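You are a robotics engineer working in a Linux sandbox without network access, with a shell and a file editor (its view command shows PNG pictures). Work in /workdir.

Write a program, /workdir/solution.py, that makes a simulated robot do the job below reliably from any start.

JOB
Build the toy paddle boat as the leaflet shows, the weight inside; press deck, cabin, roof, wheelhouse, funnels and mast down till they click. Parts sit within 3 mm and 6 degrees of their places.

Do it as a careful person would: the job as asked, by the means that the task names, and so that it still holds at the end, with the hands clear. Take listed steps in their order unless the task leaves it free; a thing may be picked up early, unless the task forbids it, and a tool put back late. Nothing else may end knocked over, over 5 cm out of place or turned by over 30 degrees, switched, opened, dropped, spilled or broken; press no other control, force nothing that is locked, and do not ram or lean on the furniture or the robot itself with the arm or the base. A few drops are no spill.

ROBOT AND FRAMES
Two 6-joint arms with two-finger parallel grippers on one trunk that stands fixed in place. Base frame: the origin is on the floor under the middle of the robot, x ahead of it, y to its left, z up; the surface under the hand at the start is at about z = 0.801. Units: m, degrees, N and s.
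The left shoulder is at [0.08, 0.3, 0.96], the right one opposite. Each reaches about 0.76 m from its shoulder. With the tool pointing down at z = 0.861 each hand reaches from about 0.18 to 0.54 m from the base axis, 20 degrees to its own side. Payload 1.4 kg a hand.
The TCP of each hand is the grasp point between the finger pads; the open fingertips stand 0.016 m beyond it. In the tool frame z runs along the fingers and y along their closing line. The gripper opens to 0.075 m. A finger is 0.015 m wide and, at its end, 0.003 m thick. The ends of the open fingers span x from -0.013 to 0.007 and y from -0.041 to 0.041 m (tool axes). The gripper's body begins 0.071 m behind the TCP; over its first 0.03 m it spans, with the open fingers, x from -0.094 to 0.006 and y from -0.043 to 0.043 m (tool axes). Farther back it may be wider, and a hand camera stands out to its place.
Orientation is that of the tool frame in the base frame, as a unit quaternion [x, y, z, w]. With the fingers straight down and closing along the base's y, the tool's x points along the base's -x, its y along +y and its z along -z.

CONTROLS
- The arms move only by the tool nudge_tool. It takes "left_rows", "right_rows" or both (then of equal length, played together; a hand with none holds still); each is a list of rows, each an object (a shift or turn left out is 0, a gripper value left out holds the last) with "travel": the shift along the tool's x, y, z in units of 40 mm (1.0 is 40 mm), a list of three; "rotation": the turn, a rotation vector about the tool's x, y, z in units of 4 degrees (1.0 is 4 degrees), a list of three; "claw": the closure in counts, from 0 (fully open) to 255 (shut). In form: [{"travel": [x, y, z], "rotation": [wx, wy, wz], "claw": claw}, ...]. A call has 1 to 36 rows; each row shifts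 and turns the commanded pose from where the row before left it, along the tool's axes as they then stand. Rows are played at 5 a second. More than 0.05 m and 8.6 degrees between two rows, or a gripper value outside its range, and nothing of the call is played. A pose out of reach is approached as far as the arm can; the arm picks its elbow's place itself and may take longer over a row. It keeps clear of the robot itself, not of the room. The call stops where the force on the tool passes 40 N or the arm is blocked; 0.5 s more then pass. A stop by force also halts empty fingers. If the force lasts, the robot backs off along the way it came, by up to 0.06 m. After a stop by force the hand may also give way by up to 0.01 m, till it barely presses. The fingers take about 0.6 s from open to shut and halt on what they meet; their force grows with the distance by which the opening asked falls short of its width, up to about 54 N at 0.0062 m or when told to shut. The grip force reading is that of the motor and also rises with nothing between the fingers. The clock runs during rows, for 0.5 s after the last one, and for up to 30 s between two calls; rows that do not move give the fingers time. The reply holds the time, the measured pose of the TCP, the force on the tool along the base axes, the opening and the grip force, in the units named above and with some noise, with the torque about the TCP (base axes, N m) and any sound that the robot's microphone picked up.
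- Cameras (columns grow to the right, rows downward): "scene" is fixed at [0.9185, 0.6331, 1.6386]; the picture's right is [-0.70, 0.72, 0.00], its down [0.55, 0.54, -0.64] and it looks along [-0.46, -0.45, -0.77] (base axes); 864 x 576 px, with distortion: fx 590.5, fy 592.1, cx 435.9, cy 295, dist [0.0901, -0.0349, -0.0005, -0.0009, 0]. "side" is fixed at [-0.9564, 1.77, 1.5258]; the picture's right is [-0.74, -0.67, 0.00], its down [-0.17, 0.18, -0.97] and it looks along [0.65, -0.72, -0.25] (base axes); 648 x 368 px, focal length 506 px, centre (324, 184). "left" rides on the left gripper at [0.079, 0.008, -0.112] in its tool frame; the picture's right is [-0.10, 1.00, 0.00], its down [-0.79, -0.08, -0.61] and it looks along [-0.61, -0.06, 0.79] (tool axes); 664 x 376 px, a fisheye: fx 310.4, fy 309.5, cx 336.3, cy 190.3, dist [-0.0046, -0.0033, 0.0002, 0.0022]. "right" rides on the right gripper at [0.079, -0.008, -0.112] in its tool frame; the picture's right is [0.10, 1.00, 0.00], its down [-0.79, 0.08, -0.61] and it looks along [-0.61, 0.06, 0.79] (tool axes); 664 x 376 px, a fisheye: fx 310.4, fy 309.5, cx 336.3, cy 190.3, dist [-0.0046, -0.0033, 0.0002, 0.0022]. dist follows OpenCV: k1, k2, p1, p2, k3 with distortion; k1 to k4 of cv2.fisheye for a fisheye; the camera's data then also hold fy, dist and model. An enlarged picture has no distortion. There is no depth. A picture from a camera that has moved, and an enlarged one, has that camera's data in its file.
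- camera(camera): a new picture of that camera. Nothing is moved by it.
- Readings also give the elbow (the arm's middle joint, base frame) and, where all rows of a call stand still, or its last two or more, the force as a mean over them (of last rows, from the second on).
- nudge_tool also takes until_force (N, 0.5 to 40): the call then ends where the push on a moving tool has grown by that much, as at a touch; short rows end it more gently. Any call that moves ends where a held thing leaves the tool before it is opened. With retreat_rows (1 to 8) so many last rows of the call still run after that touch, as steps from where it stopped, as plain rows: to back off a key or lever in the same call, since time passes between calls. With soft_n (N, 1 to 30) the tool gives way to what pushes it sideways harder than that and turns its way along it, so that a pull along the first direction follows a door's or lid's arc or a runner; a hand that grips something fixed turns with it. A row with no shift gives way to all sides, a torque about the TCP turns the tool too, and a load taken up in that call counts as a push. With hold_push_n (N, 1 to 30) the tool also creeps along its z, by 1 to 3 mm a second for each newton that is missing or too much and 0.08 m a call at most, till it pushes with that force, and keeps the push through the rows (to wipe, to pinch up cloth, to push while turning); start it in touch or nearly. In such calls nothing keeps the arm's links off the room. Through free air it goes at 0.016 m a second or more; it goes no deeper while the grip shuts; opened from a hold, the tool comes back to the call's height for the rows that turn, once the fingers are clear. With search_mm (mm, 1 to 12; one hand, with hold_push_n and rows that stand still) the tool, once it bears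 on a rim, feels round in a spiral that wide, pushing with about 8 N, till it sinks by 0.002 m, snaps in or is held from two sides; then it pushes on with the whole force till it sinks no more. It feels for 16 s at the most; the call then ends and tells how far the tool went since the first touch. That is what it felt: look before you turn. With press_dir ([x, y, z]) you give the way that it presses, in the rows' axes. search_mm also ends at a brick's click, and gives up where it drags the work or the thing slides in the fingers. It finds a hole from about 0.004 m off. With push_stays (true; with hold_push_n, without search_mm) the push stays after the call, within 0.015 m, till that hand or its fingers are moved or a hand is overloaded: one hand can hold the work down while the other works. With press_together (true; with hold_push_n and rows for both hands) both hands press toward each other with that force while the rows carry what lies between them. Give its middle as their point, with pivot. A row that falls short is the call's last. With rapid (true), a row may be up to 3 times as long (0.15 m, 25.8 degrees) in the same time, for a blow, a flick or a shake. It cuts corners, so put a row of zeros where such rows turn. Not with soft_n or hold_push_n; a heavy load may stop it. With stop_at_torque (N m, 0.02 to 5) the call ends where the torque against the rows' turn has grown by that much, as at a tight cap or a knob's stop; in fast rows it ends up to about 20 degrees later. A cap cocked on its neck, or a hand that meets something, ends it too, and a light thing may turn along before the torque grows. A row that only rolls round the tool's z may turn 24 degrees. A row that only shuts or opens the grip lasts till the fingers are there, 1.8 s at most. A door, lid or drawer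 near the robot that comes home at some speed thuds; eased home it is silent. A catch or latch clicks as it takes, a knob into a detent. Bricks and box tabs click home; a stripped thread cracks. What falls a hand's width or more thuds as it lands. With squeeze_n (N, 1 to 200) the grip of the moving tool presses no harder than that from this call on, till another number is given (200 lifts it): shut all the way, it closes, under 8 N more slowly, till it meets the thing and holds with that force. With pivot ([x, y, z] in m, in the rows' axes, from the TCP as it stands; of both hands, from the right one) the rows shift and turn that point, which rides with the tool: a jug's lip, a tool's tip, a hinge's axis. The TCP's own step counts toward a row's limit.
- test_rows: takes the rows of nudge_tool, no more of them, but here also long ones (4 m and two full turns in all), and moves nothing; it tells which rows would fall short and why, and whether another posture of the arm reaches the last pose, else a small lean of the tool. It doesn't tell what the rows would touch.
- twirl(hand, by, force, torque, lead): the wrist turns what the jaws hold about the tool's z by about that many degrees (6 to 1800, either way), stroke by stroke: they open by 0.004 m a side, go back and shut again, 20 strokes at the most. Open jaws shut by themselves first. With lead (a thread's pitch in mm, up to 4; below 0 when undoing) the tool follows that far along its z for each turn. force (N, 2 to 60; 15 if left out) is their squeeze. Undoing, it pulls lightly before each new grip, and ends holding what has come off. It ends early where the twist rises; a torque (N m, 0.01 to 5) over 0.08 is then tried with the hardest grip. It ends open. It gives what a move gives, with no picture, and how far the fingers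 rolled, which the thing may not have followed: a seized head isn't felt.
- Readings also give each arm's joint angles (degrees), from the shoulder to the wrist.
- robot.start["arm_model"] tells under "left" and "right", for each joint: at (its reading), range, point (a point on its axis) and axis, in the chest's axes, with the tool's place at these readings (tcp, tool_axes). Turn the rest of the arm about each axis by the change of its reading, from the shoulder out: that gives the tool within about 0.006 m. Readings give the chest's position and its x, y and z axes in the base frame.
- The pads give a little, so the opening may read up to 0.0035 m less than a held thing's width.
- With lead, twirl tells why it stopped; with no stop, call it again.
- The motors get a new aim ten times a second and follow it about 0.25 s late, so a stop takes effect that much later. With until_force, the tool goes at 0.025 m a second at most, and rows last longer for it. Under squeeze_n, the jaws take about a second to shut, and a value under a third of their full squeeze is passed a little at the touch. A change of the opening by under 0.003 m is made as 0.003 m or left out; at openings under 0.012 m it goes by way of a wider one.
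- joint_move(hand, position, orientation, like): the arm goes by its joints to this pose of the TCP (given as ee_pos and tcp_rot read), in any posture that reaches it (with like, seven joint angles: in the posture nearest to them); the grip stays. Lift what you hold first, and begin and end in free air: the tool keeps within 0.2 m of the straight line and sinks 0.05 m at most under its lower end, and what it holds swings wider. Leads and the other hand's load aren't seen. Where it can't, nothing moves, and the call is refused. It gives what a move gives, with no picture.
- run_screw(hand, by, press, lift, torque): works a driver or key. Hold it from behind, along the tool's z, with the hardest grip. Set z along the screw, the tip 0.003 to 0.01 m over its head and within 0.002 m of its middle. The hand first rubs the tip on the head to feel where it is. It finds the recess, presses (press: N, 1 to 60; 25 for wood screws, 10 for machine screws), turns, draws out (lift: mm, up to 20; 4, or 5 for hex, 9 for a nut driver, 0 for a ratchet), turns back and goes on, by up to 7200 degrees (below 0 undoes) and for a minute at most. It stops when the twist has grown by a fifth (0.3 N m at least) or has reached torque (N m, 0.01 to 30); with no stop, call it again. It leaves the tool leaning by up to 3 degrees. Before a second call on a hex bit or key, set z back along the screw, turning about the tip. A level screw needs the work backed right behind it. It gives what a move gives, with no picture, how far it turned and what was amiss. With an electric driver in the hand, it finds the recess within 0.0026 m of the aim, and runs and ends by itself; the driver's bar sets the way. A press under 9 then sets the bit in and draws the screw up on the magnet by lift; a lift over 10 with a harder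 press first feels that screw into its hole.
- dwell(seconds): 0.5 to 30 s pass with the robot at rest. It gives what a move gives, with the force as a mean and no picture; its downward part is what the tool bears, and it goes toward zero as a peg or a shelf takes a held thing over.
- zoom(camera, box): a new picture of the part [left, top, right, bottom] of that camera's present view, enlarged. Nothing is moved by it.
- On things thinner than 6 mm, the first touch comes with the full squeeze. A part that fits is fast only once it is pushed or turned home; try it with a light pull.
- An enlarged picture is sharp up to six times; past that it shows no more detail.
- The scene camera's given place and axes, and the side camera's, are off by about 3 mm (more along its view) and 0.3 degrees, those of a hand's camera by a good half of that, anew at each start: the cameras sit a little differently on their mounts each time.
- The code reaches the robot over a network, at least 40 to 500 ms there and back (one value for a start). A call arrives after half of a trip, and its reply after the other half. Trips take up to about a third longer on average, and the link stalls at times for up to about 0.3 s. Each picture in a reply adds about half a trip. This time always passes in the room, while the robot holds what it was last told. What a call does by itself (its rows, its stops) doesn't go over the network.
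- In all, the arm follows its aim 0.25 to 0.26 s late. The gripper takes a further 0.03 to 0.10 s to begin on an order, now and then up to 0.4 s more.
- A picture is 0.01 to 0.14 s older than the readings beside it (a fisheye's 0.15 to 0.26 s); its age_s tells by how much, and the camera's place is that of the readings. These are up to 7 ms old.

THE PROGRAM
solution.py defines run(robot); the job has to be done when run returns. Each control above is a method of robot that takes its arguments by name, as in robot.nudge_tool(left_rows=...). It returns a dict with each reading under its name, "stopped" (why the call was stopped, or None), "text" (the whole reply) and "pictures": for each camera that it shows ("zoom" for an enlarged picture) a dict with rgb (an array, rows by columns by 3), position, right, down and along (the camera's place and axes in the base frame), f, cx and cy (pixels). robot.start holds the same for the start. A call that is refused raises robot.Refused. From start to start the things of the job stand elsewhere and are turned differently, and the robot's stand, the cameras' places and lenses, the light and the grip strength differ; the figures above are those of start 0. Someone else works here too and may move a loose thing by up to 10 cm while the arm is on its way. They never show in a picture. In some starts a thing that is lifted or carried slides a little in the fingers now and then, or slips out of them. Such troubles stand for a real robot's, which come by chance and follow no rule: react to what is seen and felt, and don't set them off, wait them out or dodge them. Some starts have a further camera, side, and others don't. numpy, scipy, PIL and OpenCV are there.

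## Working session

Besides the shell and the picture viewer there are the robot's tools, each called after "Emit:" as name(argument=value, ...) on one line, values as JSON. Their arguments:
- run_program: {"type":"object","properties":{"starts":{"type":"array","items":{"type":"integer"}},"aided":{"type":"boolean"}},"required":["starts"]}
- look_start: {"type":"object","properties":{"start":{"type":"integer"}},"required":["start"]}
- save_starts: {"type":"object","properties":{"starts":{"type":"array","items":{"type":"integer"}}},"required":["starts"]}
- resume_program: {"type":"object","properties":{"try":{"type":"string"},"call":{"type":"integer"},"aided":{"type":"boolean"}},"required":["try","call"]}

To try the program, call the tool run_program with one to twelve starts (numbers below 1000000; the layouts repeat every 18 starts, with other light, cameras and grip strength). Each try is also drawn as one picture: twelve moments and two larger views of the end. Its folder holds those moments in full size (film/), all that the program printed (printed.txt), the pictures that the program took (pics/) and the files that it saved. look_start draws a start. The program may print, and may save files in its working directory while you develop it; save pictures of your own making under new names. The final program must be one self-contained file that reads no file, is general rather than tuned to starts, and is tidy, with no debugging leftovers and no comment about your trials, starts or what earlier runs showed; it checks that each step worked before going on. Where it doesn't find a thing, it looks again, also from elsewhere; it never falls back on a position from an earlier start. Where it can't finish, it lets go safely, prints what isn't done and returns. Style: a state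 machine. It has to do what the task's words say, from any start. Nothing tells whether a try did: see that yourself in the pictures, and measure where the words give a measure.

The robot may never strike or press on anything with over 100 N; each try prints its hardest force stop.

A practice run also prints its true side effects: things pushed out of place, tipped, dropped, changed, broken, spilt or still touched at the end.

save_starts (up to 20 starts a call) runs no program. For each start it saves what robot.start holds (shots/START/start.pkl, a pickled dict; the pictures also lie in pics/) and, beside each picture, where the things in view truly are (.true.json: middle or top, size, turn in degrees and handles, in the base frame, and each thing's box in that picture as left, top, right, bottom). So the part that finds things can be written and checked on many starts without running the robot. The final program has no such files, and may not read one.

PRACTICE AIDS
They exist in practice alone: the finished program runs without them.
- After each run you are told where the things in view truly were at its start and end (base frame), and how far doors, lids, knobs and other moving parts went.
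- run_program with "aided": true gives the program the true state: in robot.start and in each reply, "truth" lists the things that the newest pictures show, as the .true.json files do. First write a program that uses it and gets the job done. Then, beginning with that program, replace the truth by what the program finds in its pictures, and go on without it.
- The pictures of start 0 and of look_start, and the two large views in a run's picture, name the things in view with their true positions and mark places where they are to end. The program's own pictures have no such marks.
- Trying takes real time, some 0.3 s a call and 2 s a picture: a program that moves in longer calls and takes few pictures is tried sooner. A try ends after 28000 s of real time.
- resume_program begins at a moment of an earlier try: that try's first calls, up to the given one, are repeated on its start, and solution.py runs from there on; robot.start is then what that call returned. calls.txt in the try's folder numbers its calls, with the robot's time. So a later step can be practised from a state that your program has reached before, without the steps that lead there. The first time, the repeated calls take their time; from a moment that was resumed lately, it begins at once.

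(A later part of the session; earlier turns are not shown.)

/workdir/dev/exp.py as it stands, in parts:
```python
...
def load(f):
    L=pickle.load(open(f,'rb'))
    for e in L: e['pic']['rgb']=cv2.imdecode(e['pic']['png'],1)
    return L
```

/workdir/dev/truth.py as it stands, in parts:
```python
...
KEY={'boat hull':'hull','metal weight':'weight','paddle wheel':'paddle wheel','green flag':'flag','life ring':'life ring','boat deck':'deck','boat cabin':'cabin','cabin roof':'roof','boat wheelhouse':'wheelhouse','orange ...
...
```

View /workdir/v/a.png

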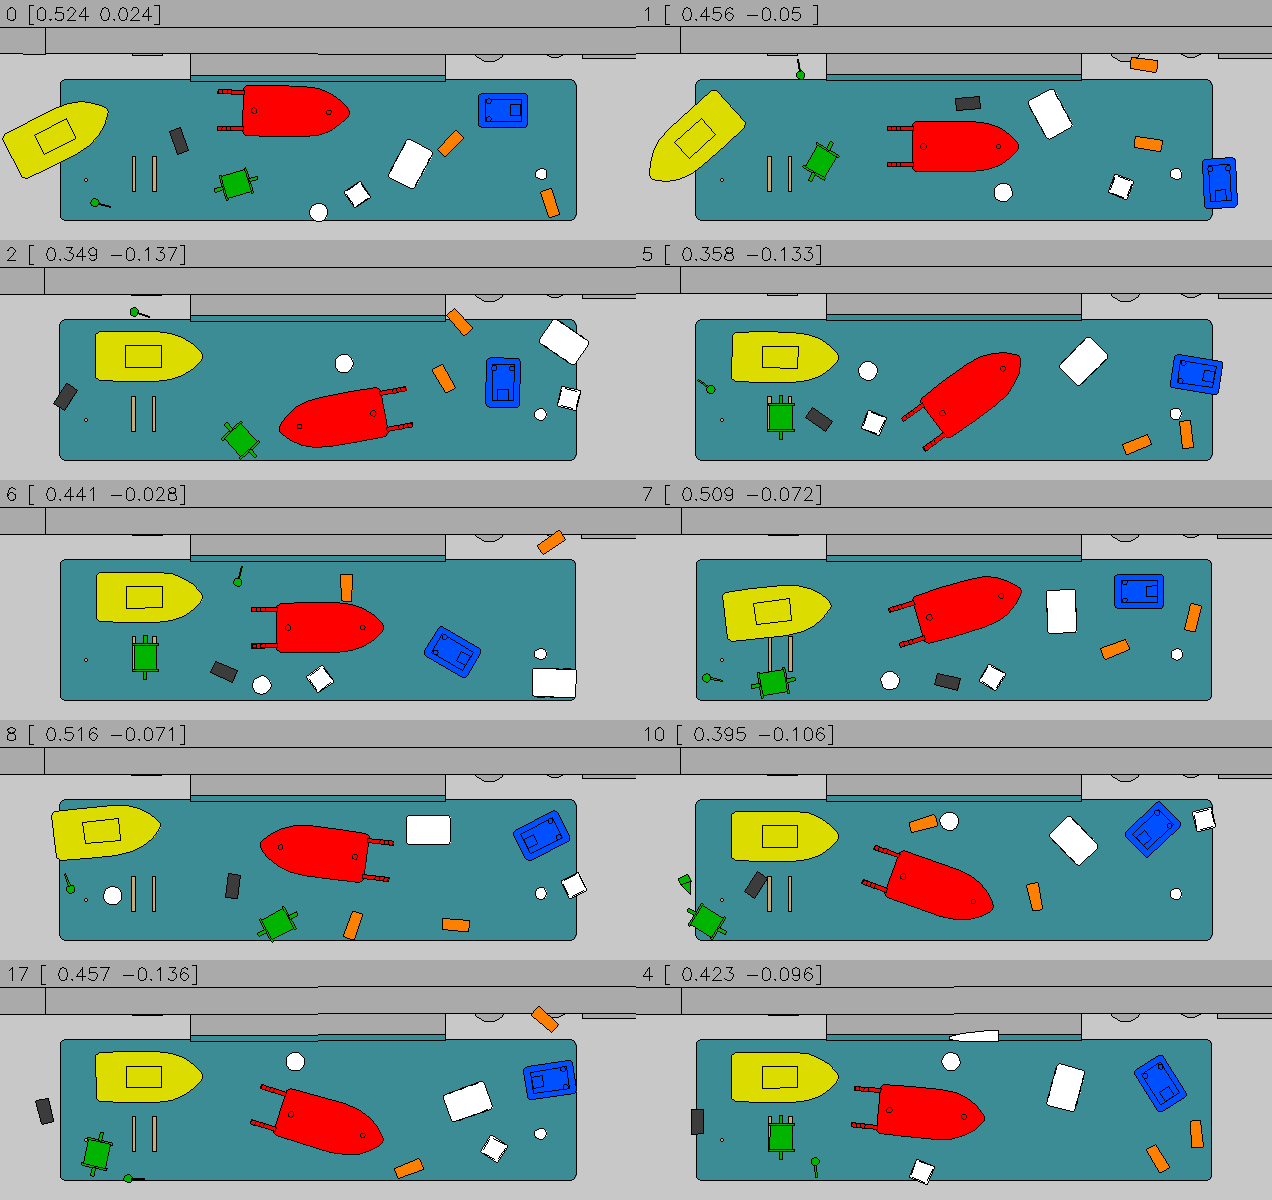

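```bash
cd /workdir/dev; cat > t23.py <<'EOF'
import json,glob,numpy as np,collections
np.set_printoptions(precision=0,suppress=True,linewidth=200)
from truth import KEY
D=collections.defaultdict(list)
for s in range(18):
    T={}
    for f in glob.glob(f'../shots/{s}/**/*.true.json',recursive=True):
        for t in json.load(open(f))['things']: T[t['name'],tuple(t['centre'])]=t
    b=[t for t in T.values() if t['name']=='boat work board']
    if not b: print(s,'no board'); continue
    b=b[0]; a=np.radians(b['yaw']+90); R=np.array([[np.cos(a),-np.sin(a),0],[np.sin(a),np.cos(a),0],[0,0,1]])
    for t in T.values():
        c=(np.array(t['centre'])-[*b['centre'][:2],b['foot_top_z'][0]+.008])@R*1000
        if t['name'] not in KEY: D[t['name'],round(c[1]/30) if 'brush' in t['name'] else 0].append(np.r_[c,np.array(t['size'])*1000,t['yaw']-b['yaw']])
        elif (c[0]>105 or abs(c[1])>425) : print(s,t['name'],c,t['yaw']-b['yaw']-90,t['tilt'])
for k,v in sorted(D.items(),key=lambda kv:kv[1][0][1]):
    if np.median(v,0)[0]<330: print(k[0],len(v),np.median(v,0),np.ptp(v,axis=0)[:2])
EOF
python t23.py
```

```text
0 boat deck [ 25. 430.   9.] -63.0 5
1 no board
2 no board
3 no board
4 no boardTraceback (most recent call last):
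  File "/workdir/dev/t23.py", line 14, in <module>
    if t['name'] not in KEY: D[t['name'],round(c[1]/30) if 'brush' in t['name'] else 0].append(np.r_[c,np.array(t['size'])*1000,t['yaw']-b['yaw']])
                                                                                                                ~^^^^^^^^
KeyError: 'size'
```

```bash
cd /workdir && wc -l src/*.py && cat src/h_kit.py
```

```text
   102 src/a_geometry.py
    86 src/b_kinematics.py
   192 src/c_mesh.py
   174 src/d_shapes.py
    68 src/e_colour.py
   147 src/f_view.py
   147 src/g_fit.py
   134 src/h_kit.py
   157 src/i_find.py
   113 src/j_arm.py
   108 src/k_world.py
   286 src/l_plan.py
   157 src/m_rig.py
   248 src/n_machine.py
  2119 total
from g_fit import *  # build: drop


# ----------------------------------------------------------------------------
# What each kind of part is like, how it can be held and where it belongs
# ----------------------------------------------------------------------------

@dataclass
class Hold:
    """A place for the pads, in millimetres: their middle, the closing line and the part's width there."""
    point: tuple
    closing: np.ndarray
    width: float
    cost: float = 0.0


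@dataclass(eq=False)
class Kind:
    name: str
    shape: Shape
    paints: list
    ups: list
    folds: int = 1
    holds: tuple = ()
    depth: float = 0.0
    drop: float = 0.0
    clicks: bool = False
    flips: bool = False

    @property
    def is_round(self):
        return self.folds == ROUND

    @cached_property
    def turns(self):
        """The turns that leave the part as it is."""
        turns = pose(turn(Z * np.arange(self.folds)[:, None] * 2 * math.pi / self.folds))
        flip = pose(turn(X * math.pi), 2 * self.shape.centre[2] * Z)
        return np.concatenate([turns, turns @ flip]) if self.flips else turns

    @cached_property
    def rests(self):
        """For each of the ups, the pose in which the part lies on z = 0 with its middle over the origin."""
        shape, rests = self.shape, []
        faces = ConvexHull(shape.corners).equations
        heights = -faces @ np.r_[shape.patches[0].mean(0), 1]
        for up in self.ups:
            face = faces[np.argmin(heights + (faces[:, :3] @ up > -0.9))]
            rotation = turn_between(face[:3], -Z)
            rests.append(pose(rotation, np.r_[-(rotation @ shape.centre)[:2], -face[3]]))
        return np.array(rests)


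ROUND = 24

# paints: by which it is spotted; ups: its directions that may point up when it lies loose; folds: its symmetry;
# depth: how far it slides onto its seat; drop: how far above the seat it may be let go
HULL = Kind("hull", hull_shape(), [RED], [Z])
WEIGHT = Kind("weight", weight_shape(), [STEEL], [Z, Y, X], 2,
              (Hold((0, 0, 16), Y, 20), Hold((0, 0, 16), X, 40), Hold((0, 0, 11), X, 40), Hold((0, 0, 11), Y, 20),
               Hold((0, 0, 11), Z, 22)), 12 * MM, 6 * MM, flips=True)
DECK = Kind("deck", deck_shape(), [YELLOW], [Z], 1, (Hold((2, 0, 12), Y, 35.8), Hold((0, 0, 12), X, 59.4, 0.3)),
            19 * MM, clicks=True)
RING = Kind("life ring", ring_shape(), [RED, WHITE], [Z], ROUND, (Hold((0, 0, 5.5), Y, 29),), 14.5 * MM, 2 * MM)
WHEEL = Kind("paddle wheel", wheel_shape(), [GREEN], [X], ROUND, (Hold((16, 0, 0), Z, 46), Hold((0, 0, 0), Y, 42, 2)),
             12 * MM, 2 * MM, flips=True)
CABIN = Kind("cabin", cabin_shape(), [WHITE], [Z, -Z, Y, X], 2,
             (Hold((0, 0, 24), Y, 48), Hold((33.4, 0, 24), X, 5.2, 1), Hold((0, 21.4, 24), Y, 5.2, 1),
              Hold((0, 21.4, 17), Z, 34, 1)),
             14.5 * MM, clicks=True)
ROOF = Kind("roof", roof_shape(), [BLUE], [Z, -Z], 1,
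            (Hold((0, 0, 12), Y, 56), Hold((WHEELHOUSE_X, 0, 21), Y, 17.8, 0.5), Hold((WHEELHOUSE_X, 0, 21), X, 17.8, 0.5)),
            10 * MM, clicks=True)
WHEELHOUSE = Kind("wheelhouse", wheelhouse_shape(), [RED, WHITE], [Z, X, -Z], 4,
                  (Hold((0, 0, 25), Y, 33), Hold((0, 0, 15), Z, 30, 1)), 13 * MM, clicks=True)
FUNNEL = Kind("funnel", funnel_shape(), [ORANGE], [X, Z, -Z], ROUND, (Hold((0, 0, 27), Y, 18.6), Hold((0, 0, 22), Z, 44, 1)),
              14.5 * MM, clicks=True)
MAST = Kind("mast", mast_shape(), [WHITE], [Z, X], ROUND, (Hold((0, 0, 45), Y, 12.2),), 14.5 * MM, clicks=True)
FLAG = Kind("flag", flag_shape(), [GREEN], [Z, Y], 1,
            (*[Hold((0, 0, 9), turn(Z * angle * DEG) @ Y, 13.8, abs(angle) / 60) for angle in range(-60, 61, 15)],
             Hold((0, 0, 8.5), Z, 17, 1)), 19 * MM, 1.5 * MM, flips=True)

# The leaflet's steps in their order: the kind of part, the step that it sits on, and its seat there in millimetres
LEAFLET = [(WEIGHT, HULL, (0, 0, POCKET_FLOOR)),
           (DECK, HULL, (0, 0, HULL_TOP)),
           (RING, HULL, (STERN_PEG, 0, HULL_TOP + DECK_TOP)),
           (WHEEL, HULL, (FORK_X, 0, FORK_FLOOR + 3)),
           (CABIN, DECK, (0, 0, DECK_TOP)),
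           (ROOF, CABIN, (0, 0, CABIN_TOP - ROOF_UNDER)),
           (WHEELHOUSE, ROOF, (WHEELHOUSE_X, 0, ROOF_TOP)),
           (FUNNEL, ROOF, (FUNNEL_X, FUNNEL_Y, ROOF_TOP)),
           (FUNNEL, ROOF, (FUNNEL_X, -FUNNEL_Y, ROOF_TOP)),
           (MAST, HULL, (BOW_PEG, 0, HULL_TOP + DECK_TOP)),
           (FLAG, MAST, (0, 0, MAST_SHOULDER))]


class Part(Frame):
    """One piece of the kit. It has a parent while its place is known."""

    def __init__(self, kind, support=None, seat=(0, 0, 0)):
        super().__init__(np.eye(4), shape=kind.shape)
        self.kind, self.support = kind, support
        self.seat = pose(turn(X * 90 * DEG) if kind is WHEEL else None, np.array(seat) * MM)
        self.presses, self.clicked, self.done = 0, False, False

    @property
    def home(self):
        """The part's pose on its seat: on its support as that stands, and lined up with the hull."""
        hull = self.support
        while hull.support:
            hull = hull.support
        return pose(hull.pose[:3, :3], self.support.pose[:3, 3]) @ self.seat

    def misfit(self):
        """How far the part is from its seat, and by what angle it is turned from it."""
        seats, where = self.home @ self.kind.turns, self.pose
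        seat = seats[np.argmax((seats[:, :3, :3] * where[:3, :3]).sum((1, 2)))]
        angle = angle_between(seat[:3, 2], where[:3, 2]) if self.kind.is_round else length(difference(where, seat)[3:])
        return length(self.centre - apply(seat, self.shape.centre)), angle

    @property
    def is_seated(self):
        shift, angle = self.misfit()
        return shift < 2.4 * MM and angle < 4.5 * DEG


def joined_kind(parts):
    """The first of the parts with the others on it, as one thing to look for."""
    solids, fillers = [], []
    for part in parts:
        step = difference(inverse(parts[0].pose) @ part.pose, np.eye(4))
        solids += [moved(solid, step[3:] / DEG, step[:3] / MM) for solid in part.shape.solids]
        fillers += [moved(solid, step[3:] / DEG, step[:3] / MM) for solid in part.shape.fillers]
    return Kind("boat", Shape(*solids, fillers=fillers, spacing=2.5), [RED, YELLOW], [Z])
```

```bash
cd /workdir && cat src/l_plan.py
```

```text
from k_world import *  # build: drop


# ----------------------------------------------------------------------------
# Planning: free room, routes, viewpoints and grips
# ----------------------------------------------------------------------------

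TRUNK_FRONT = 0.135


def hand_corners(width):
    """The hand's outermost points in tool axes."""
    fingers = [shape.corners + way * Y * width / 2 + Z * MM for way, shape in FINGER_SHAPES.items()]
    return np.vstack([*fingers, PALM_SHAPE.corners])


def hand_skin(width):
    fingers = [shape.edge_points[::5] + way * Y * width / 2 for way, shape in FINGER_SHAPES.items()]
    return np.vstack([hand_corners(width), *fingers, PALM_SHAPE.edge_points])


class Room:
    """What is in an arm's way at the moment, but for the part that it is after."""

    def __init__(self, world, arm, but=None):
        self.arm, self.backdrop, self.to_board = arm, world.backdrop.shape, inverse(world.board.pose)
        bodies = [world.fittings] + [part for part in world.known if part not in (but, arm.held)]
        self.skins = [(body.centre, body.shape.radius, apply(body.pose, body.shape.skin)) for body in bodies]
        self.other_balls = world.other(arm).balls(world.other(arm).q)

    def points_near(self, middle, radius):
        near = [skin for centre, size, skin in self.skins if length(centre - middle) < radius + size + FAR]
        return np.vstack([np.zeros((0, 3)), *near])

    def height(self, points):
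        """How far the lowest of the points is above the board or the counter."""
        points = apply(self.to_board, points)
        return (points[..., 2] - ground_height(points * 0.97)).min(-1)

    def hand_gap(self, tool, width):
        """How far the hand is from the parts and from what stands behind the board."""
        points = apply(inverse(tool), self.points_near(apply(tool, (0, 0, -0.08)), 0.12))
        gaps = [shape.gap(points - way * Y * width / 2) for way, shape in FINGER_SHAPES.items()]
        behind = self.backdrop.gap(apply(self.to_board @ tool, hand_skin(width)))
        return min(*gaps, PALM_SHAPE.gap(points) - 2 * MM, behind)

    def arm_gap(self, q, with_other=True):
        """For each posture, how far the arm is from the trunk, from itself, from the counter and from the other arm."""
        balls, count = self.arm.balls(q), len(HAND_BALLS)

        def apart(these, radii, those, their_radii):
            distances = np.linalg.norm(these[..., :, None, :] - those[..., None, :, :], axis=-1)
            return (distances - radii[:, None] - their_radii).min((-1, -2))

        hand, radii = balls[..., :count, :], BALL_RADII[:count]
        gaps = [(hand[..., 0] - radii).min(-1) - TRUNK_FRONT, apart(hand, radii, balls[..., -4:, :], BALL_RADII[-4:]),
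                self.height(balls[..., count:-4, :]) - 0.05]
        if with_other:
            gaps.append(apart(balls, BALL_RADII, self.other_balls, BALL_RADII))
        return np.min(gaps, 0)

    def gap(self, q):
        """How far the arm, and what it holds, is from everything in one posture."""
        arm, tool = self.arm, self.arm.tool(q)
        gaps = [self.arm_gap(q), self.hand_gap(tool, arm.width), self.height(apply(tool, hand_corners(arm.width)))]
        if arm.held:
            shape, where = arm.held.shape, tool @ arm.held.local
            corners, near = apply(where, shape.corners), self.points_near(apply(where, shape.centre), shape.radius)
            gaps += [shape.gap(apply(inverse(where), near)), self.height(corners), self.backdrop.gap(apply(self.to_board, corners))]
        return min(gaps)


def straight(start, goal, pitch=0.015):
    """Poses along the straight way, without the start."""
    step = difference(goal, start)
    count = 1 + int(max(length(step[:3]) / pitch, length(step[3:]) / (8.2 * DEG)))
    return nudged(start, step * np.arange(1, count + 1)[:, None] / count)


def route(room, goal):
    """The lowest free way to the goal's joints, and by how much it comes too close to something, if it does."""
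    arm = room.arm
    first, last = arm.tool(arm.q), arm.tool(goal)
    along = np.linspace(0, 1, 2 + int(max(abs(goal - arm.q).max() / (7 * DEG), length(last[:3, 3] - first[:3, 3]) / 0.028)))[:, None]
    swing = arm.tool(arm.q + along * (goal - arm.q))
    line = pose(swing[:, :3, :3], first[:3, 3] + along * (last[:3, 3] - first[:3, 3]))
    ends, best = [(first[:3, 3], room.gap(arm.q)), (last[:3, 3], room.gap(goal))], (None, math.inf)
    for rise, across in itertools.product((0, 0.03, 0.06, 0.09, 0.13, 0.18, 0.25), (line, swing)):
        across = across.copy()
        across[:, 2, 3] = np.maximum(across[:, 2, 3], min(first[2, 3], last[2, 3]) + rise)
        way = arm.nearest_joints(np.concatenate([straight(first, across[0]), across[1:], straight(across[-1], last)]))
        tools, shortfall = arm.tool(way), 0
        for k in RANDOM.permutation(len(way)):
            wanted = min(15 * MM, *[gap - 2 * MM + 0.15 * length(tools[k, :3, 3] - end) for end, gap in ends])
            shortfall = max(shortfall, wanted - room.gap(way[k]))
            if shortfall > best[1]:
                break
        best = min(best, (way, shortfall), key=lambda choice: choice[1])
        if not shortfall:
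            break
    return best


def viewpoints(room, point, distances, elevations):
    """Postures in which the hand's camera looks at the point past its fingers, and the camera's place in each."""
    arm, sight = room.arm, turn(-Y * 16 * DEG) @ Z
    azimuth, elevation, roll, distance = grid(np.arange(-135, 136, 15), elevations, (-25, 0, 25), distances).reshape(-1, 4).T
    rotations = (axis_turns(2, azimuth * DEG) @ axis_turns(1, (elevation - 74) * DEG) @ FINGERS_DOWN
                 @ turn(sight * roll[:, None] * DEG))
    eyes = point - distance[:, None] * (rotations @ sight)
    q, reach = arm.joints(pose(rotations, eyes - rotations @ arm.camera.local[:3, 3]))
    free = (reach > 3 * DEG) & (room.arm_gap(q) > 0.025)
    return q[free], eyes[free]


@dataclass
class Grip:
    """The tool's pose in a part's frame, and the part's width between the pads."""
    tool: np.ndarray
    width: float
    cost: float

    @property
    def opening(self):
        """With which the hand comes and goes."""
        return min(self.width + 16 * MM, OPEN)

    def fits(self, width):
        return -4.5 * MM < width - self.width < 3 * MM


@cache
def grips_of(kind):
    """Every way of holding a part of this kind in which the hand touches it with the pads alone."""
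    grips = []
    for hold, angle, way, depth in itertools.product(kind.holds, range(0, 360, 15), (1, -1), (2, 7, 11)):
        closing = way * hold.closing
        along = turn(hold.closing * angle * DEG) @ (X if hold.closing[2] else Z)
        tool = pose(np.c_[np.cross(closing, along), closing, along], np.array(hold.point) * MM)
        tool = tool @ pose(position=np.array([(15 - depth) / 4, 0, -depth]) * MM)
        grip, twins = Grip(tool, hold.width * MM, hold.cost + (depth / 15) ** 2), kind.turns @ tool
        if any(abs(twins - other.tool).max((1, 2)).min() < 1e-5 for other in grips):
            continue
        skin = apply(inverse(tool), kind.shape.skin)
        gaps = [shape.gap(skin - side * Y * width / 2) for side, shape in FINGER_SHAPES.items()
                for width in (grip.width + 4 * MM, grip.opening)]
        if min(gaps) > MM and PALM_SHAPE.gap(skin) > 6 * MM:
            grips.append(grip)
    return grips


@dataclass
class Transfer:
    """One carry: the tool's pose in the part's frame, and the part's pose on the board or in the frame of its home."""
    arm: Arm
    part: Part
    grip: Grip
    grasp: np.ndarray
    onto: Frame
    place: np.ndarray

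    @property
    def goal(self):
        return (self.part.home if self.onto is self.part.support else self.onto.pose) @ self.place


def free_places(world, part):
    """Poses in which the part can be put down on the board to be taken anew."""
    pitch, corner = 4 * MM, np.array([-0.3, -0.6, 0])

    def cells(points):
        return tuple(np.moveaxis(np.clip((points - corner)[..., :2] / pitch, 0, (149, 299)).astype(int), -1, 0))

    room, kind = Room(world, world.arms[0], part), part.kind
    free = np.ones((150, 300), np.uint8)
    free[cells(apply(room.to_board, room.points_near(world.board.pose[:3, 3], 1)))] = 0
    free[cells(np.r_[BOARD_HALF * MM, 0])[0]:] = 0
    free = cv2.distanceTransform(cv2.morphologyEx(free, cv2.MORPH_OPEN, None, iterations=2), cv2.DIST_L2, 3) * pitch
    spots, places = grid(np.arange(-0.085, 0.08, 0.01), np.arange(-0.39, 0.4, 0.01), [0]).reshape(-1, 3), []
    outline = part.shape.skin[::1 + len(part.shape.skin) // 150]
    for rest in kind.rests[kind.rests[:, 2, 2] > -0.9][:2]:
        for yaw in [0] if kind.is_round and rest[2, 2] > 0.9 else range(0, 360, 30):
            poses = pose(turn(Z * yaw * DEG), spots) @ rest
            gaps = free[cells(apply(poses, outline))].min(1)
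            merit = np.where(gaps > 8 * MM, np.minimum(gaps, 0.04) - 0.1 * abs(spots[:, 0] + 0.04), -1)
            while merit.max() > -1:
                places.append(world.board.pose @ poses[merit.argmax()])
                merit[np.linalg.norm(spots - spots[merit.argmax()], axis=1) < 0.08] = -1
    return places


class GripPlanner:
    """Finds the cheapest chain of carries from where a part lies to its seat. Clearances are checked only as needed."""

    REGRIP = 4.0

    def __init__(self, world, part, shunned):
        self.world, self.part, self.shunned = world, part, shunned
        self.rooms, self.grips = [Room(world, arm, part) for arm in world.arms], grips_of(part.kind)
        holder = world.holder
        if holder:
            self.grips = self.grips + [Grip(inverse(part.local), holder.width + 0.5 * MM, 0)]
        self.tools = part.kind.turns @ np.array([grip.tool for grip in self.grips])[:, None]
        self.corners = apply(self.tools, np.array([hand_corners(grip.opening) for grip in self.grips])[:, None])
        self.places = [part.pose, shifted(part.home, Z * part.kind.drop)]
        self.costs, self.checked = [self.reach_costs(place) for place in self.places], set()
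        self.costs[1] = 1.5 * self.costs[1] + part.kind.clicks * self.press_costs()
        if holder:
            hold = world.arms.index(holder), len(self.grips) - 1, 0
            self.costs[0].fill(np.inf)
            self.costs[0][hold] = 0
            self.checked.add((0, *hold))

    def reach_costs(self, place):
        """By arm, grip and turn of the part: how awkward it is to hold the part so in this place."""
        tools = place @ self.tools
        heights = (self.corners @ place[2, :3]).min(-1) + place[2, 3] - self.world.board.pose[2, 3]
        above = heights > min(0, ground_height(apply(self.rooms[0].to_board, place[:3, 3]) * 1.1)) + 0.5 * MM
        costs = np.full((2, *above.shape), np.inf)
        for cost, arm in zip(costs, self.world.arms):
            reach = arm.joints(tools[above])[1] / DEG
            lean = np.arccos(np.clip(-tools[above][:, 2, 2], -1, 1))
            cost[above] = np.where(reach > 1, 4 * np.maximum(1 - reach / 15, 0) ** 3 + 0.8 * lean**2, np.inf)
        return costs

    def press_costs(self):
        """A wrist that is bent too far can't press the part home: then the part has to be taken anew on its seat."""
        tools = self.places[1] @ self.tools
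        strain = np.array([abs(wind_up(arm.name, arm.joints(tools)[0])).max(-1) for arm in self.world.arms]) * FIRM_PUSH / MOST_WIND_UP
        return np.where(strain < 1, 2 * strain**2, strain * (10 if self.part.presses else 3))

    def crowding(self, place, side, grip, turned):
        """The cost of holding the part so for how close the hand comes to other things."""
        room, tool, grip = self.rooms[side], self.places[place] @ self.tools[grip, turned], self.grips[grip]
        above = shifted(tool, Z * (self.part.kind.depth + 12 * MM if place == 1 else 5 * MM))
        q, reach = room.arm.joints(np.array([tool, above]))
        if reach.min() < 0 or room.arm_gap(q, False).min() < 0.01 or room.height(apply(tool, hand_corners(grip.opening))) < 0.5 * MM:
            return np.inf
        gap = min(room.hand_gap(tool, grip.opening), room.hand_gap(tool, grip.width),
                  room.hand_gap(shifted(tool, -0.04 * tool[:3, 2]), grip.opening))
        failures = sum(length(difference(tool, other) / spread(12, 12)) < 1 for other in self.shunned)
        return np.inf if gap < 0 else 2.5 * max(1 - gap / (7 * MM), 0) ** 2 + 1.5 * failures

    def cheapest_chain(self):
        """Its cost and its holds, as (place, side, grip, turn), two a carry."""
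        costs = np.array(self.costs)
        links = costs.min(3).reshape(len(costs), -1)
        fixed = np.tile([grip.cost + self.REGRIP for grip in self.grips], 2)
        total, came_from = np.r_[0, np.full(len(costs) - 1, np.inf)], {}
        for _ in range(4):
            taken = total[:, None] + links
            left = taken.min(0) + fixed + links
            for place in np.flatnonzero(left.min(1) < total):
                total[place], hold = left[place].min(), left[place].argmin()
                came_from[place] = taken[:, hold].argmin(), *divmod(hold, len(self.grips))
        chain, place = [], 1
        while place in came_from:
            before, side, grip = came_from[place]
            chain = [(end, side, grip, costs[end, side, grip].argmin()) for end in (before, place)] + chain
            place = before
        return total[1], chain

    def search(self):
        while True:
            cost, chain = self.cheapest_chain()
            fresh = [hold for hold in chain if hold not in self.checked]
            if not fresh:
                return cost, chain
            for place, *choice in fresh:
                self.costs[place][tuple(choice)] += self.crowding(place, *choice)
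            self.checked.update(fresh)

    def first_transfer(self):
        cost, chain = self.search()
        if cost > 2 * self.REGRIP + 1:
            self.places += free_places(self.world, self.part)
            self.costs += [self.reach_costs(place) for place in self.places[2:]]
            cost, chain = self.search()
        self.result = cost, chain  # build: drop
        if not chain:
            return None
        (_, side, grip, taken), (place, _, _, left) = chain[:2]
        turns = self.part.kind.turns
        onto, where = (self.part.support, np.eye(4)) if place == 1 else (self.world.board, self.rooms[0].to_board @ self.places[place])
        return Transfer(self.world.arms[side], self.part, self.grips[grip], self.tools[grip, taken], onto,
                        where @ turns[left] @ inverse(turns[taken]))
```

```bash
cd /workdir && cat src/n_machine.py
```

```text
from m_rig import *  # build: drop


# ----------------------------------------------------------------------------
# The state machine
# ----------------------------------------------------------------------------

class State(Enum):
    SURVEY = auto()
    CHOOSE = auto()
    SEARCH = auto()
    FETCH = auto()
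    SET_DOWN = auto()
    FIT = auto()
    PRESS = auto()
    CHECK = auto()
    RECOVER = auto()
    FINISH = auto()
    END = auto()


AFTER_SETBACK = {State.PRESS: State.CHECK, State.FINISH: State.END}
STAND_OFF = 0.045
MOST_ATTEMPTS = 9


def backed_off(tool, by=STAND_OFF):
    return shifted(tool, -by * tool[:3, 2])


class Builder:
    def __init__(self, robot):
        self.world = World(robot.start)
        self.rig = Rig(robot, self.world)
        self.part = self.transfer = None
        self.shunned, self.attempts, self.sought = [], 0, set()

    def run(self):
        state = State.SURVEY
        while state is not State.END:
            trace(state.name, self.part and nm(self.part))  # dev
            try:
                state = getattr(self, state.name.lower())()
            except Setback as setback:
                trace("SETBACK", setback)  # dev
                state = AFTER_SETBACK.get(state, State.RECOVER)

    def survey(self):
        world, rig = self.world, self.rig
        for arm in world.arms:
            rig.slide(arm, shifted(arm.hand.pose, Z * max(0, 1.0 - arm.hand.pose[2, 3])), 0.03)
            rig.follow(arm, np.linspace(arm.aim, lookout(arm), 8)[1:])
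            world.gauge_camera(arm, rig.snap(arm, arm.hand.pose[:3, 3], 0.055))
        views = [rig.snap(arm, apply(arm.camera.pose, (0, -0.5, 1)), 2) for arm in world.arms]
        world.locate_board(views)
        world.update(views)
        self.spot_all(world.missing[:5], SURE)
        for y in (0.12, 0.37, -0.12, -0.37):
            self.look_over(apply(world.board.pose, (0, y, 0)), 0.18)
        self.spot_all(world.missing, SURE)
        self.spot_all(world.missing, LIKELY)
        return State.CHOOSE

    def look_over(self, point, radius):
        """Look down on a place with the nearer hand."""
        world, rig = self.world, self.rig
        arm = world.arms[int(point[1] < 0)]
        if length(world.other(arm).hand.pose[:3, 3] - point) < 0.3:
            rig.park(world.other(arm))
        if rig.aim_camera(arm, point, radius / 2, (0.3, 0.36, 0.45), (45, 57, 69), world.known, [arm.camera.pose[:3, 3], point - X]):
            rig.look([arm], point, radius)

    def spot_all(self, parts, least):
        for part in parts:
            self.world.spot(part, self.world.album, least)

    def choose(self):
        world = self.world
        part = next((part for part in world.parts[1:] if not part.done), None)
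        if part is not self.part:
            self.part, self.shunned, self.attempts = part, [], 0
        self.attempts += 1
        if part is None or self.attempts > MOST_ATTEMPTS:
            return State.FINISH
        self.sought -= {part, world.hull}
        if set(world.missing) - self.sought:
            return State.SEARCH
        self.transfer = GripPlanner(world, part, self.shunned).first_transfer()
        if self.transfer is None:
            return State.FINISH
        return self.carry() if world.holder else State.FETCH

    def carry(self):
        return State.SET_DOWN if self.transfer.onto is self.world.board else State.FIT

    def search(self):
        """Look for a missing part where it was last seen, then all along the board."""
        world = self.world
        part = next(part for part in world.missing if part not in self.sought)
        self.sought.add(part)
        world.album.clear()
        places = [apply(world.board.pose, (0, y + RANDOM.uniform(-0.03, 0.03), 0)) for y in np.linspace(-0.4, 0.4, 5)]
        for place in sorted(places, key=lambda place: length(place - part.centre)):
            self.look_over(place, 0.18)
            if world.spot(part, world.album[-1:], SURE):
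                break
        else:
            world.spot(part, world.album, LIKELY)
        self.spot_all(world.missing, SURE)
        self.sought &= set(world.missing)
        return State.CHOOSE

    def fetch(self):
        world, rig, part, transfer, arm = self.world, self.rig, self.part, self.transfer, self.transfer.arm
        planned = part.pose @ transfer.grasp
        rig.set_opening(arm, transfer.grip.opening)
        rig.travel(arm, arm.nearest_joints(backed_off(planned)))
        world.belief.loosen(part, spread([2, 2, 0.5], [1, 1, 3]))
        for margin, distances in ((0.06, (0.03, 0.018)), (0.025, (0.008, 0))):
            shown = agreement(rig.look([arm], part.centre, part.shape.radius + margin), part)
            if shown < SURE and part.parent in (world.board, None):
                world.spot(part, world.album[-1:], max(shown, LIKELY))
            if not world.knows(part) or length(difference(part.pose @ transfer.grasp, planned) / spread(12, 12)) > 1:
                trace("  MOVED", mmdeg(difference(part.pose @ transfer.grasp, planned)))  # dev
                rig.withdraw(arm, backed_off(planned))
                return State.CHOOSE
            for distance in distances:
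                rig.ease(arm, backed_off(part.pose @ transfer.grasp, distance))
        miss = difference(inverse(arm.hand.pose) @ part.pose @ transfer.grasp, np.eye(4))
        trace("  grasp miss", mmdeg(miss))  # dev
        self.shunned.append(planned)
        rig.set_opening(arm, 0)
        if not transfer.grip.fits(arm.width):
            raise Setback(f"the fingers missed the {part.kind.name}")
        arm.held = part
        in_hand = nudged(np.eye(4), miss * (1, 0, 1, 0, 1, 0)) @ inverse(transfer.grasp)
        world.place(part, arm.hand.pose @ in_hand, arm.hand, spread([1.5, 0.7, 1.5], 2.5))
        if part.presses and part.misfit()[0] < 5 * MM:
            self.eyes, rig.clicked = [arm], False
            return State.PRESS
        rig.withdraw(arm, shifted(arm.hand.pose, Z * 0.035))
        return self.carry()

    def over(self, height):
        """The tool's pose with the held part so high above its goal."""
        if not self.world.knows(self.transfer.onto):
            raise Setback("the boat is not where it was")
        return shifted(self.transfer.goal, Z * height) @ inverse(self.part.local)

    def let_go(self):
        part, transfer, arm = self.part, self.transfer, self.transfer.arm
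        self.rig.set_opening(arm, transfer.grip.opening)
        arm.held = None
        self.world.place(part, transfer.goal, transfer.onto, spread(1.5, 3))
        self.rig.withdraw(arm, backed_off(arm.hand.pose))

    def set_down(self):
        rig, part, arm = self.rig, self.part, self.transfer.arm
        rig.travel(arm, arm.nearest_joints(self.over(0.025)))
        rig.look([arm], part.centre, 0.15)
        for height in (12, 4):
            rig.ease(arm, self.over(height * MM))
        rig.slide(arm, self.over(-2 * MM), 0.002)
        self.let_go()
        rig.look([arm], part.centre, part.shape.radius + 0.05)
        return State.CHOOSE

    def fit(self):
        world, rig, part, transfer, arm = self.world, self.rig, self.part, self.transfer, self.transfer.arm
        kind, other = part.kind, world.other(arm)
        rig.travel(arm, arm.nearest_joints(self.over(kind.depth + 0.03)))
        mouth, radius = transfer.goal[:3, 3] + Z * kind.depth, part.shape.radius + 0.025
        watched = rig.aim_camera(other, mouth + Z * 0.012, 0.012, (0.2, 0.26, 0.33, 0.42), (15, 25, 35, 50), [part], [arm.camera.pose[:3, 3]])
        self.eyes = [arm, other] if watched else [arm]
        world.belief.loosen(part, spread([2, 0.3, 2], [1, 4, 1]))
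        rig.look(self.eyes, mouth, 0.12)
        for attempt in range(4):
            slipped = difference(part.local, inverse(transfer.grasp))
            trace("  in hand", mmdeg(slipped))  # dev
            if length(slipped / spread(7, 9)) > 1:
                return State.CHOOSE
            for height in (18, 12):
                rig.ease(arm, self.over(kind.depth + height * MM))
            rig.look(self.eyes, mouth + Z * 0.015, radius)
            for height in (7, 3):
                rig.ease(arm, self.over(kind.depth + height * MM))
            rig.look(self.eyes, mouth + Z * 0.01, radius)
            miss = difference(part.pose, shifted(transfer.goal, Z * kind.depth))
            trace("  above", mmdeg(miss))  # dev
            if length(miss[:2]) < (1.3 + 0.4 * attempt) * MM and rig.lower(arm, self.over(kind.depth - 6 * MM)) < 3 * MM:
                rig.clicked = False
                rig.lower(arm, self.over(kind.drop or 3 * MM))
                trace("  down", mmdeg(difference(part.pose, transfer.goal)))  # dev
                return State.PRESS if kind.clicks else State.CHECK
            trace("  AGAIN", mmdeg(difference(part.pose, shifted(transfer.goal, Z * kind.depth))))  # dev
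            rig.withdraw(arm, self.over(kind.depth + 0.03))
            world.belief.loosen(part, spread(1, 2))
        self.shunned.append(self.over(kind.drop))
        raise Setback(f"the {kind.name} does not go onto its seat")

    def press(self):
        world, rig, arm = self.world, self.rig, self.transfer.arm
        self.part.presses += 1
        room, wound = Room(world, arm), arm.q + FIRM_PUSH * wind_up(arm.name, arm.q)
        if room.arm_gap(wound) < min(0.03, room.arm_gap(wound, False)):
            rig.park(world.other(arm))
            self.eyes = [arm]
        rig.push_down(arm)
        return State.CHECK

    def check(self):
        part = self.part
        part.clicked |= self.rig.clicked and part.kind.clicks
        self.let_go()
        edges = self.rig.look(self.eyes, part.centre, part.shape.radius + 0.04)
        trace("  CHECKED", nm(part), part.clicked, "%.2f" % agreement(edges, part), mmdeg(difference(part.pose, self.transfer.goal)), true_place(part))  # dev
        if self.world.knows(part) and agreement(edges, part) > LIKELY:
            part.done = part.clicked or part.is_seated and (part.presses > 2 or not part.kind.clicks)
        return State.CHOOSE

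    def recover(self):
        """Draw the hand back from whatever it met, and see whether it still holds its part."""
        world, rig = self.world, self.rig
        self.attempts += 1
        if self.attempts > MOST_ATTEMPTS:
            return State.FINISH
        if self.transfer is None:
            return State.SURVEY
        arm, grip = self.transfer.arm, self.transfer.grip
        rig.send(arm, [{}] * 3)
        if arm.held and grip.fits(arm.width):
            rig.withdraw(arm, shifted(arm.hand.pose, Z * 0.02))
            return State.CHOOSE
        if arm.held:
            arm.held = None
            world.forget(self.part)
        rig.set_opening(arm, grip.opening)
        rig.withdraw(arm, backed_off(arm.hand.pose))
        return State.CHOOSE

    def finish(self):
        for arm in self.world.arms:
            self.rig.park(arm)
        return State.END


def run(robot):
    Builder(robot).run()
```

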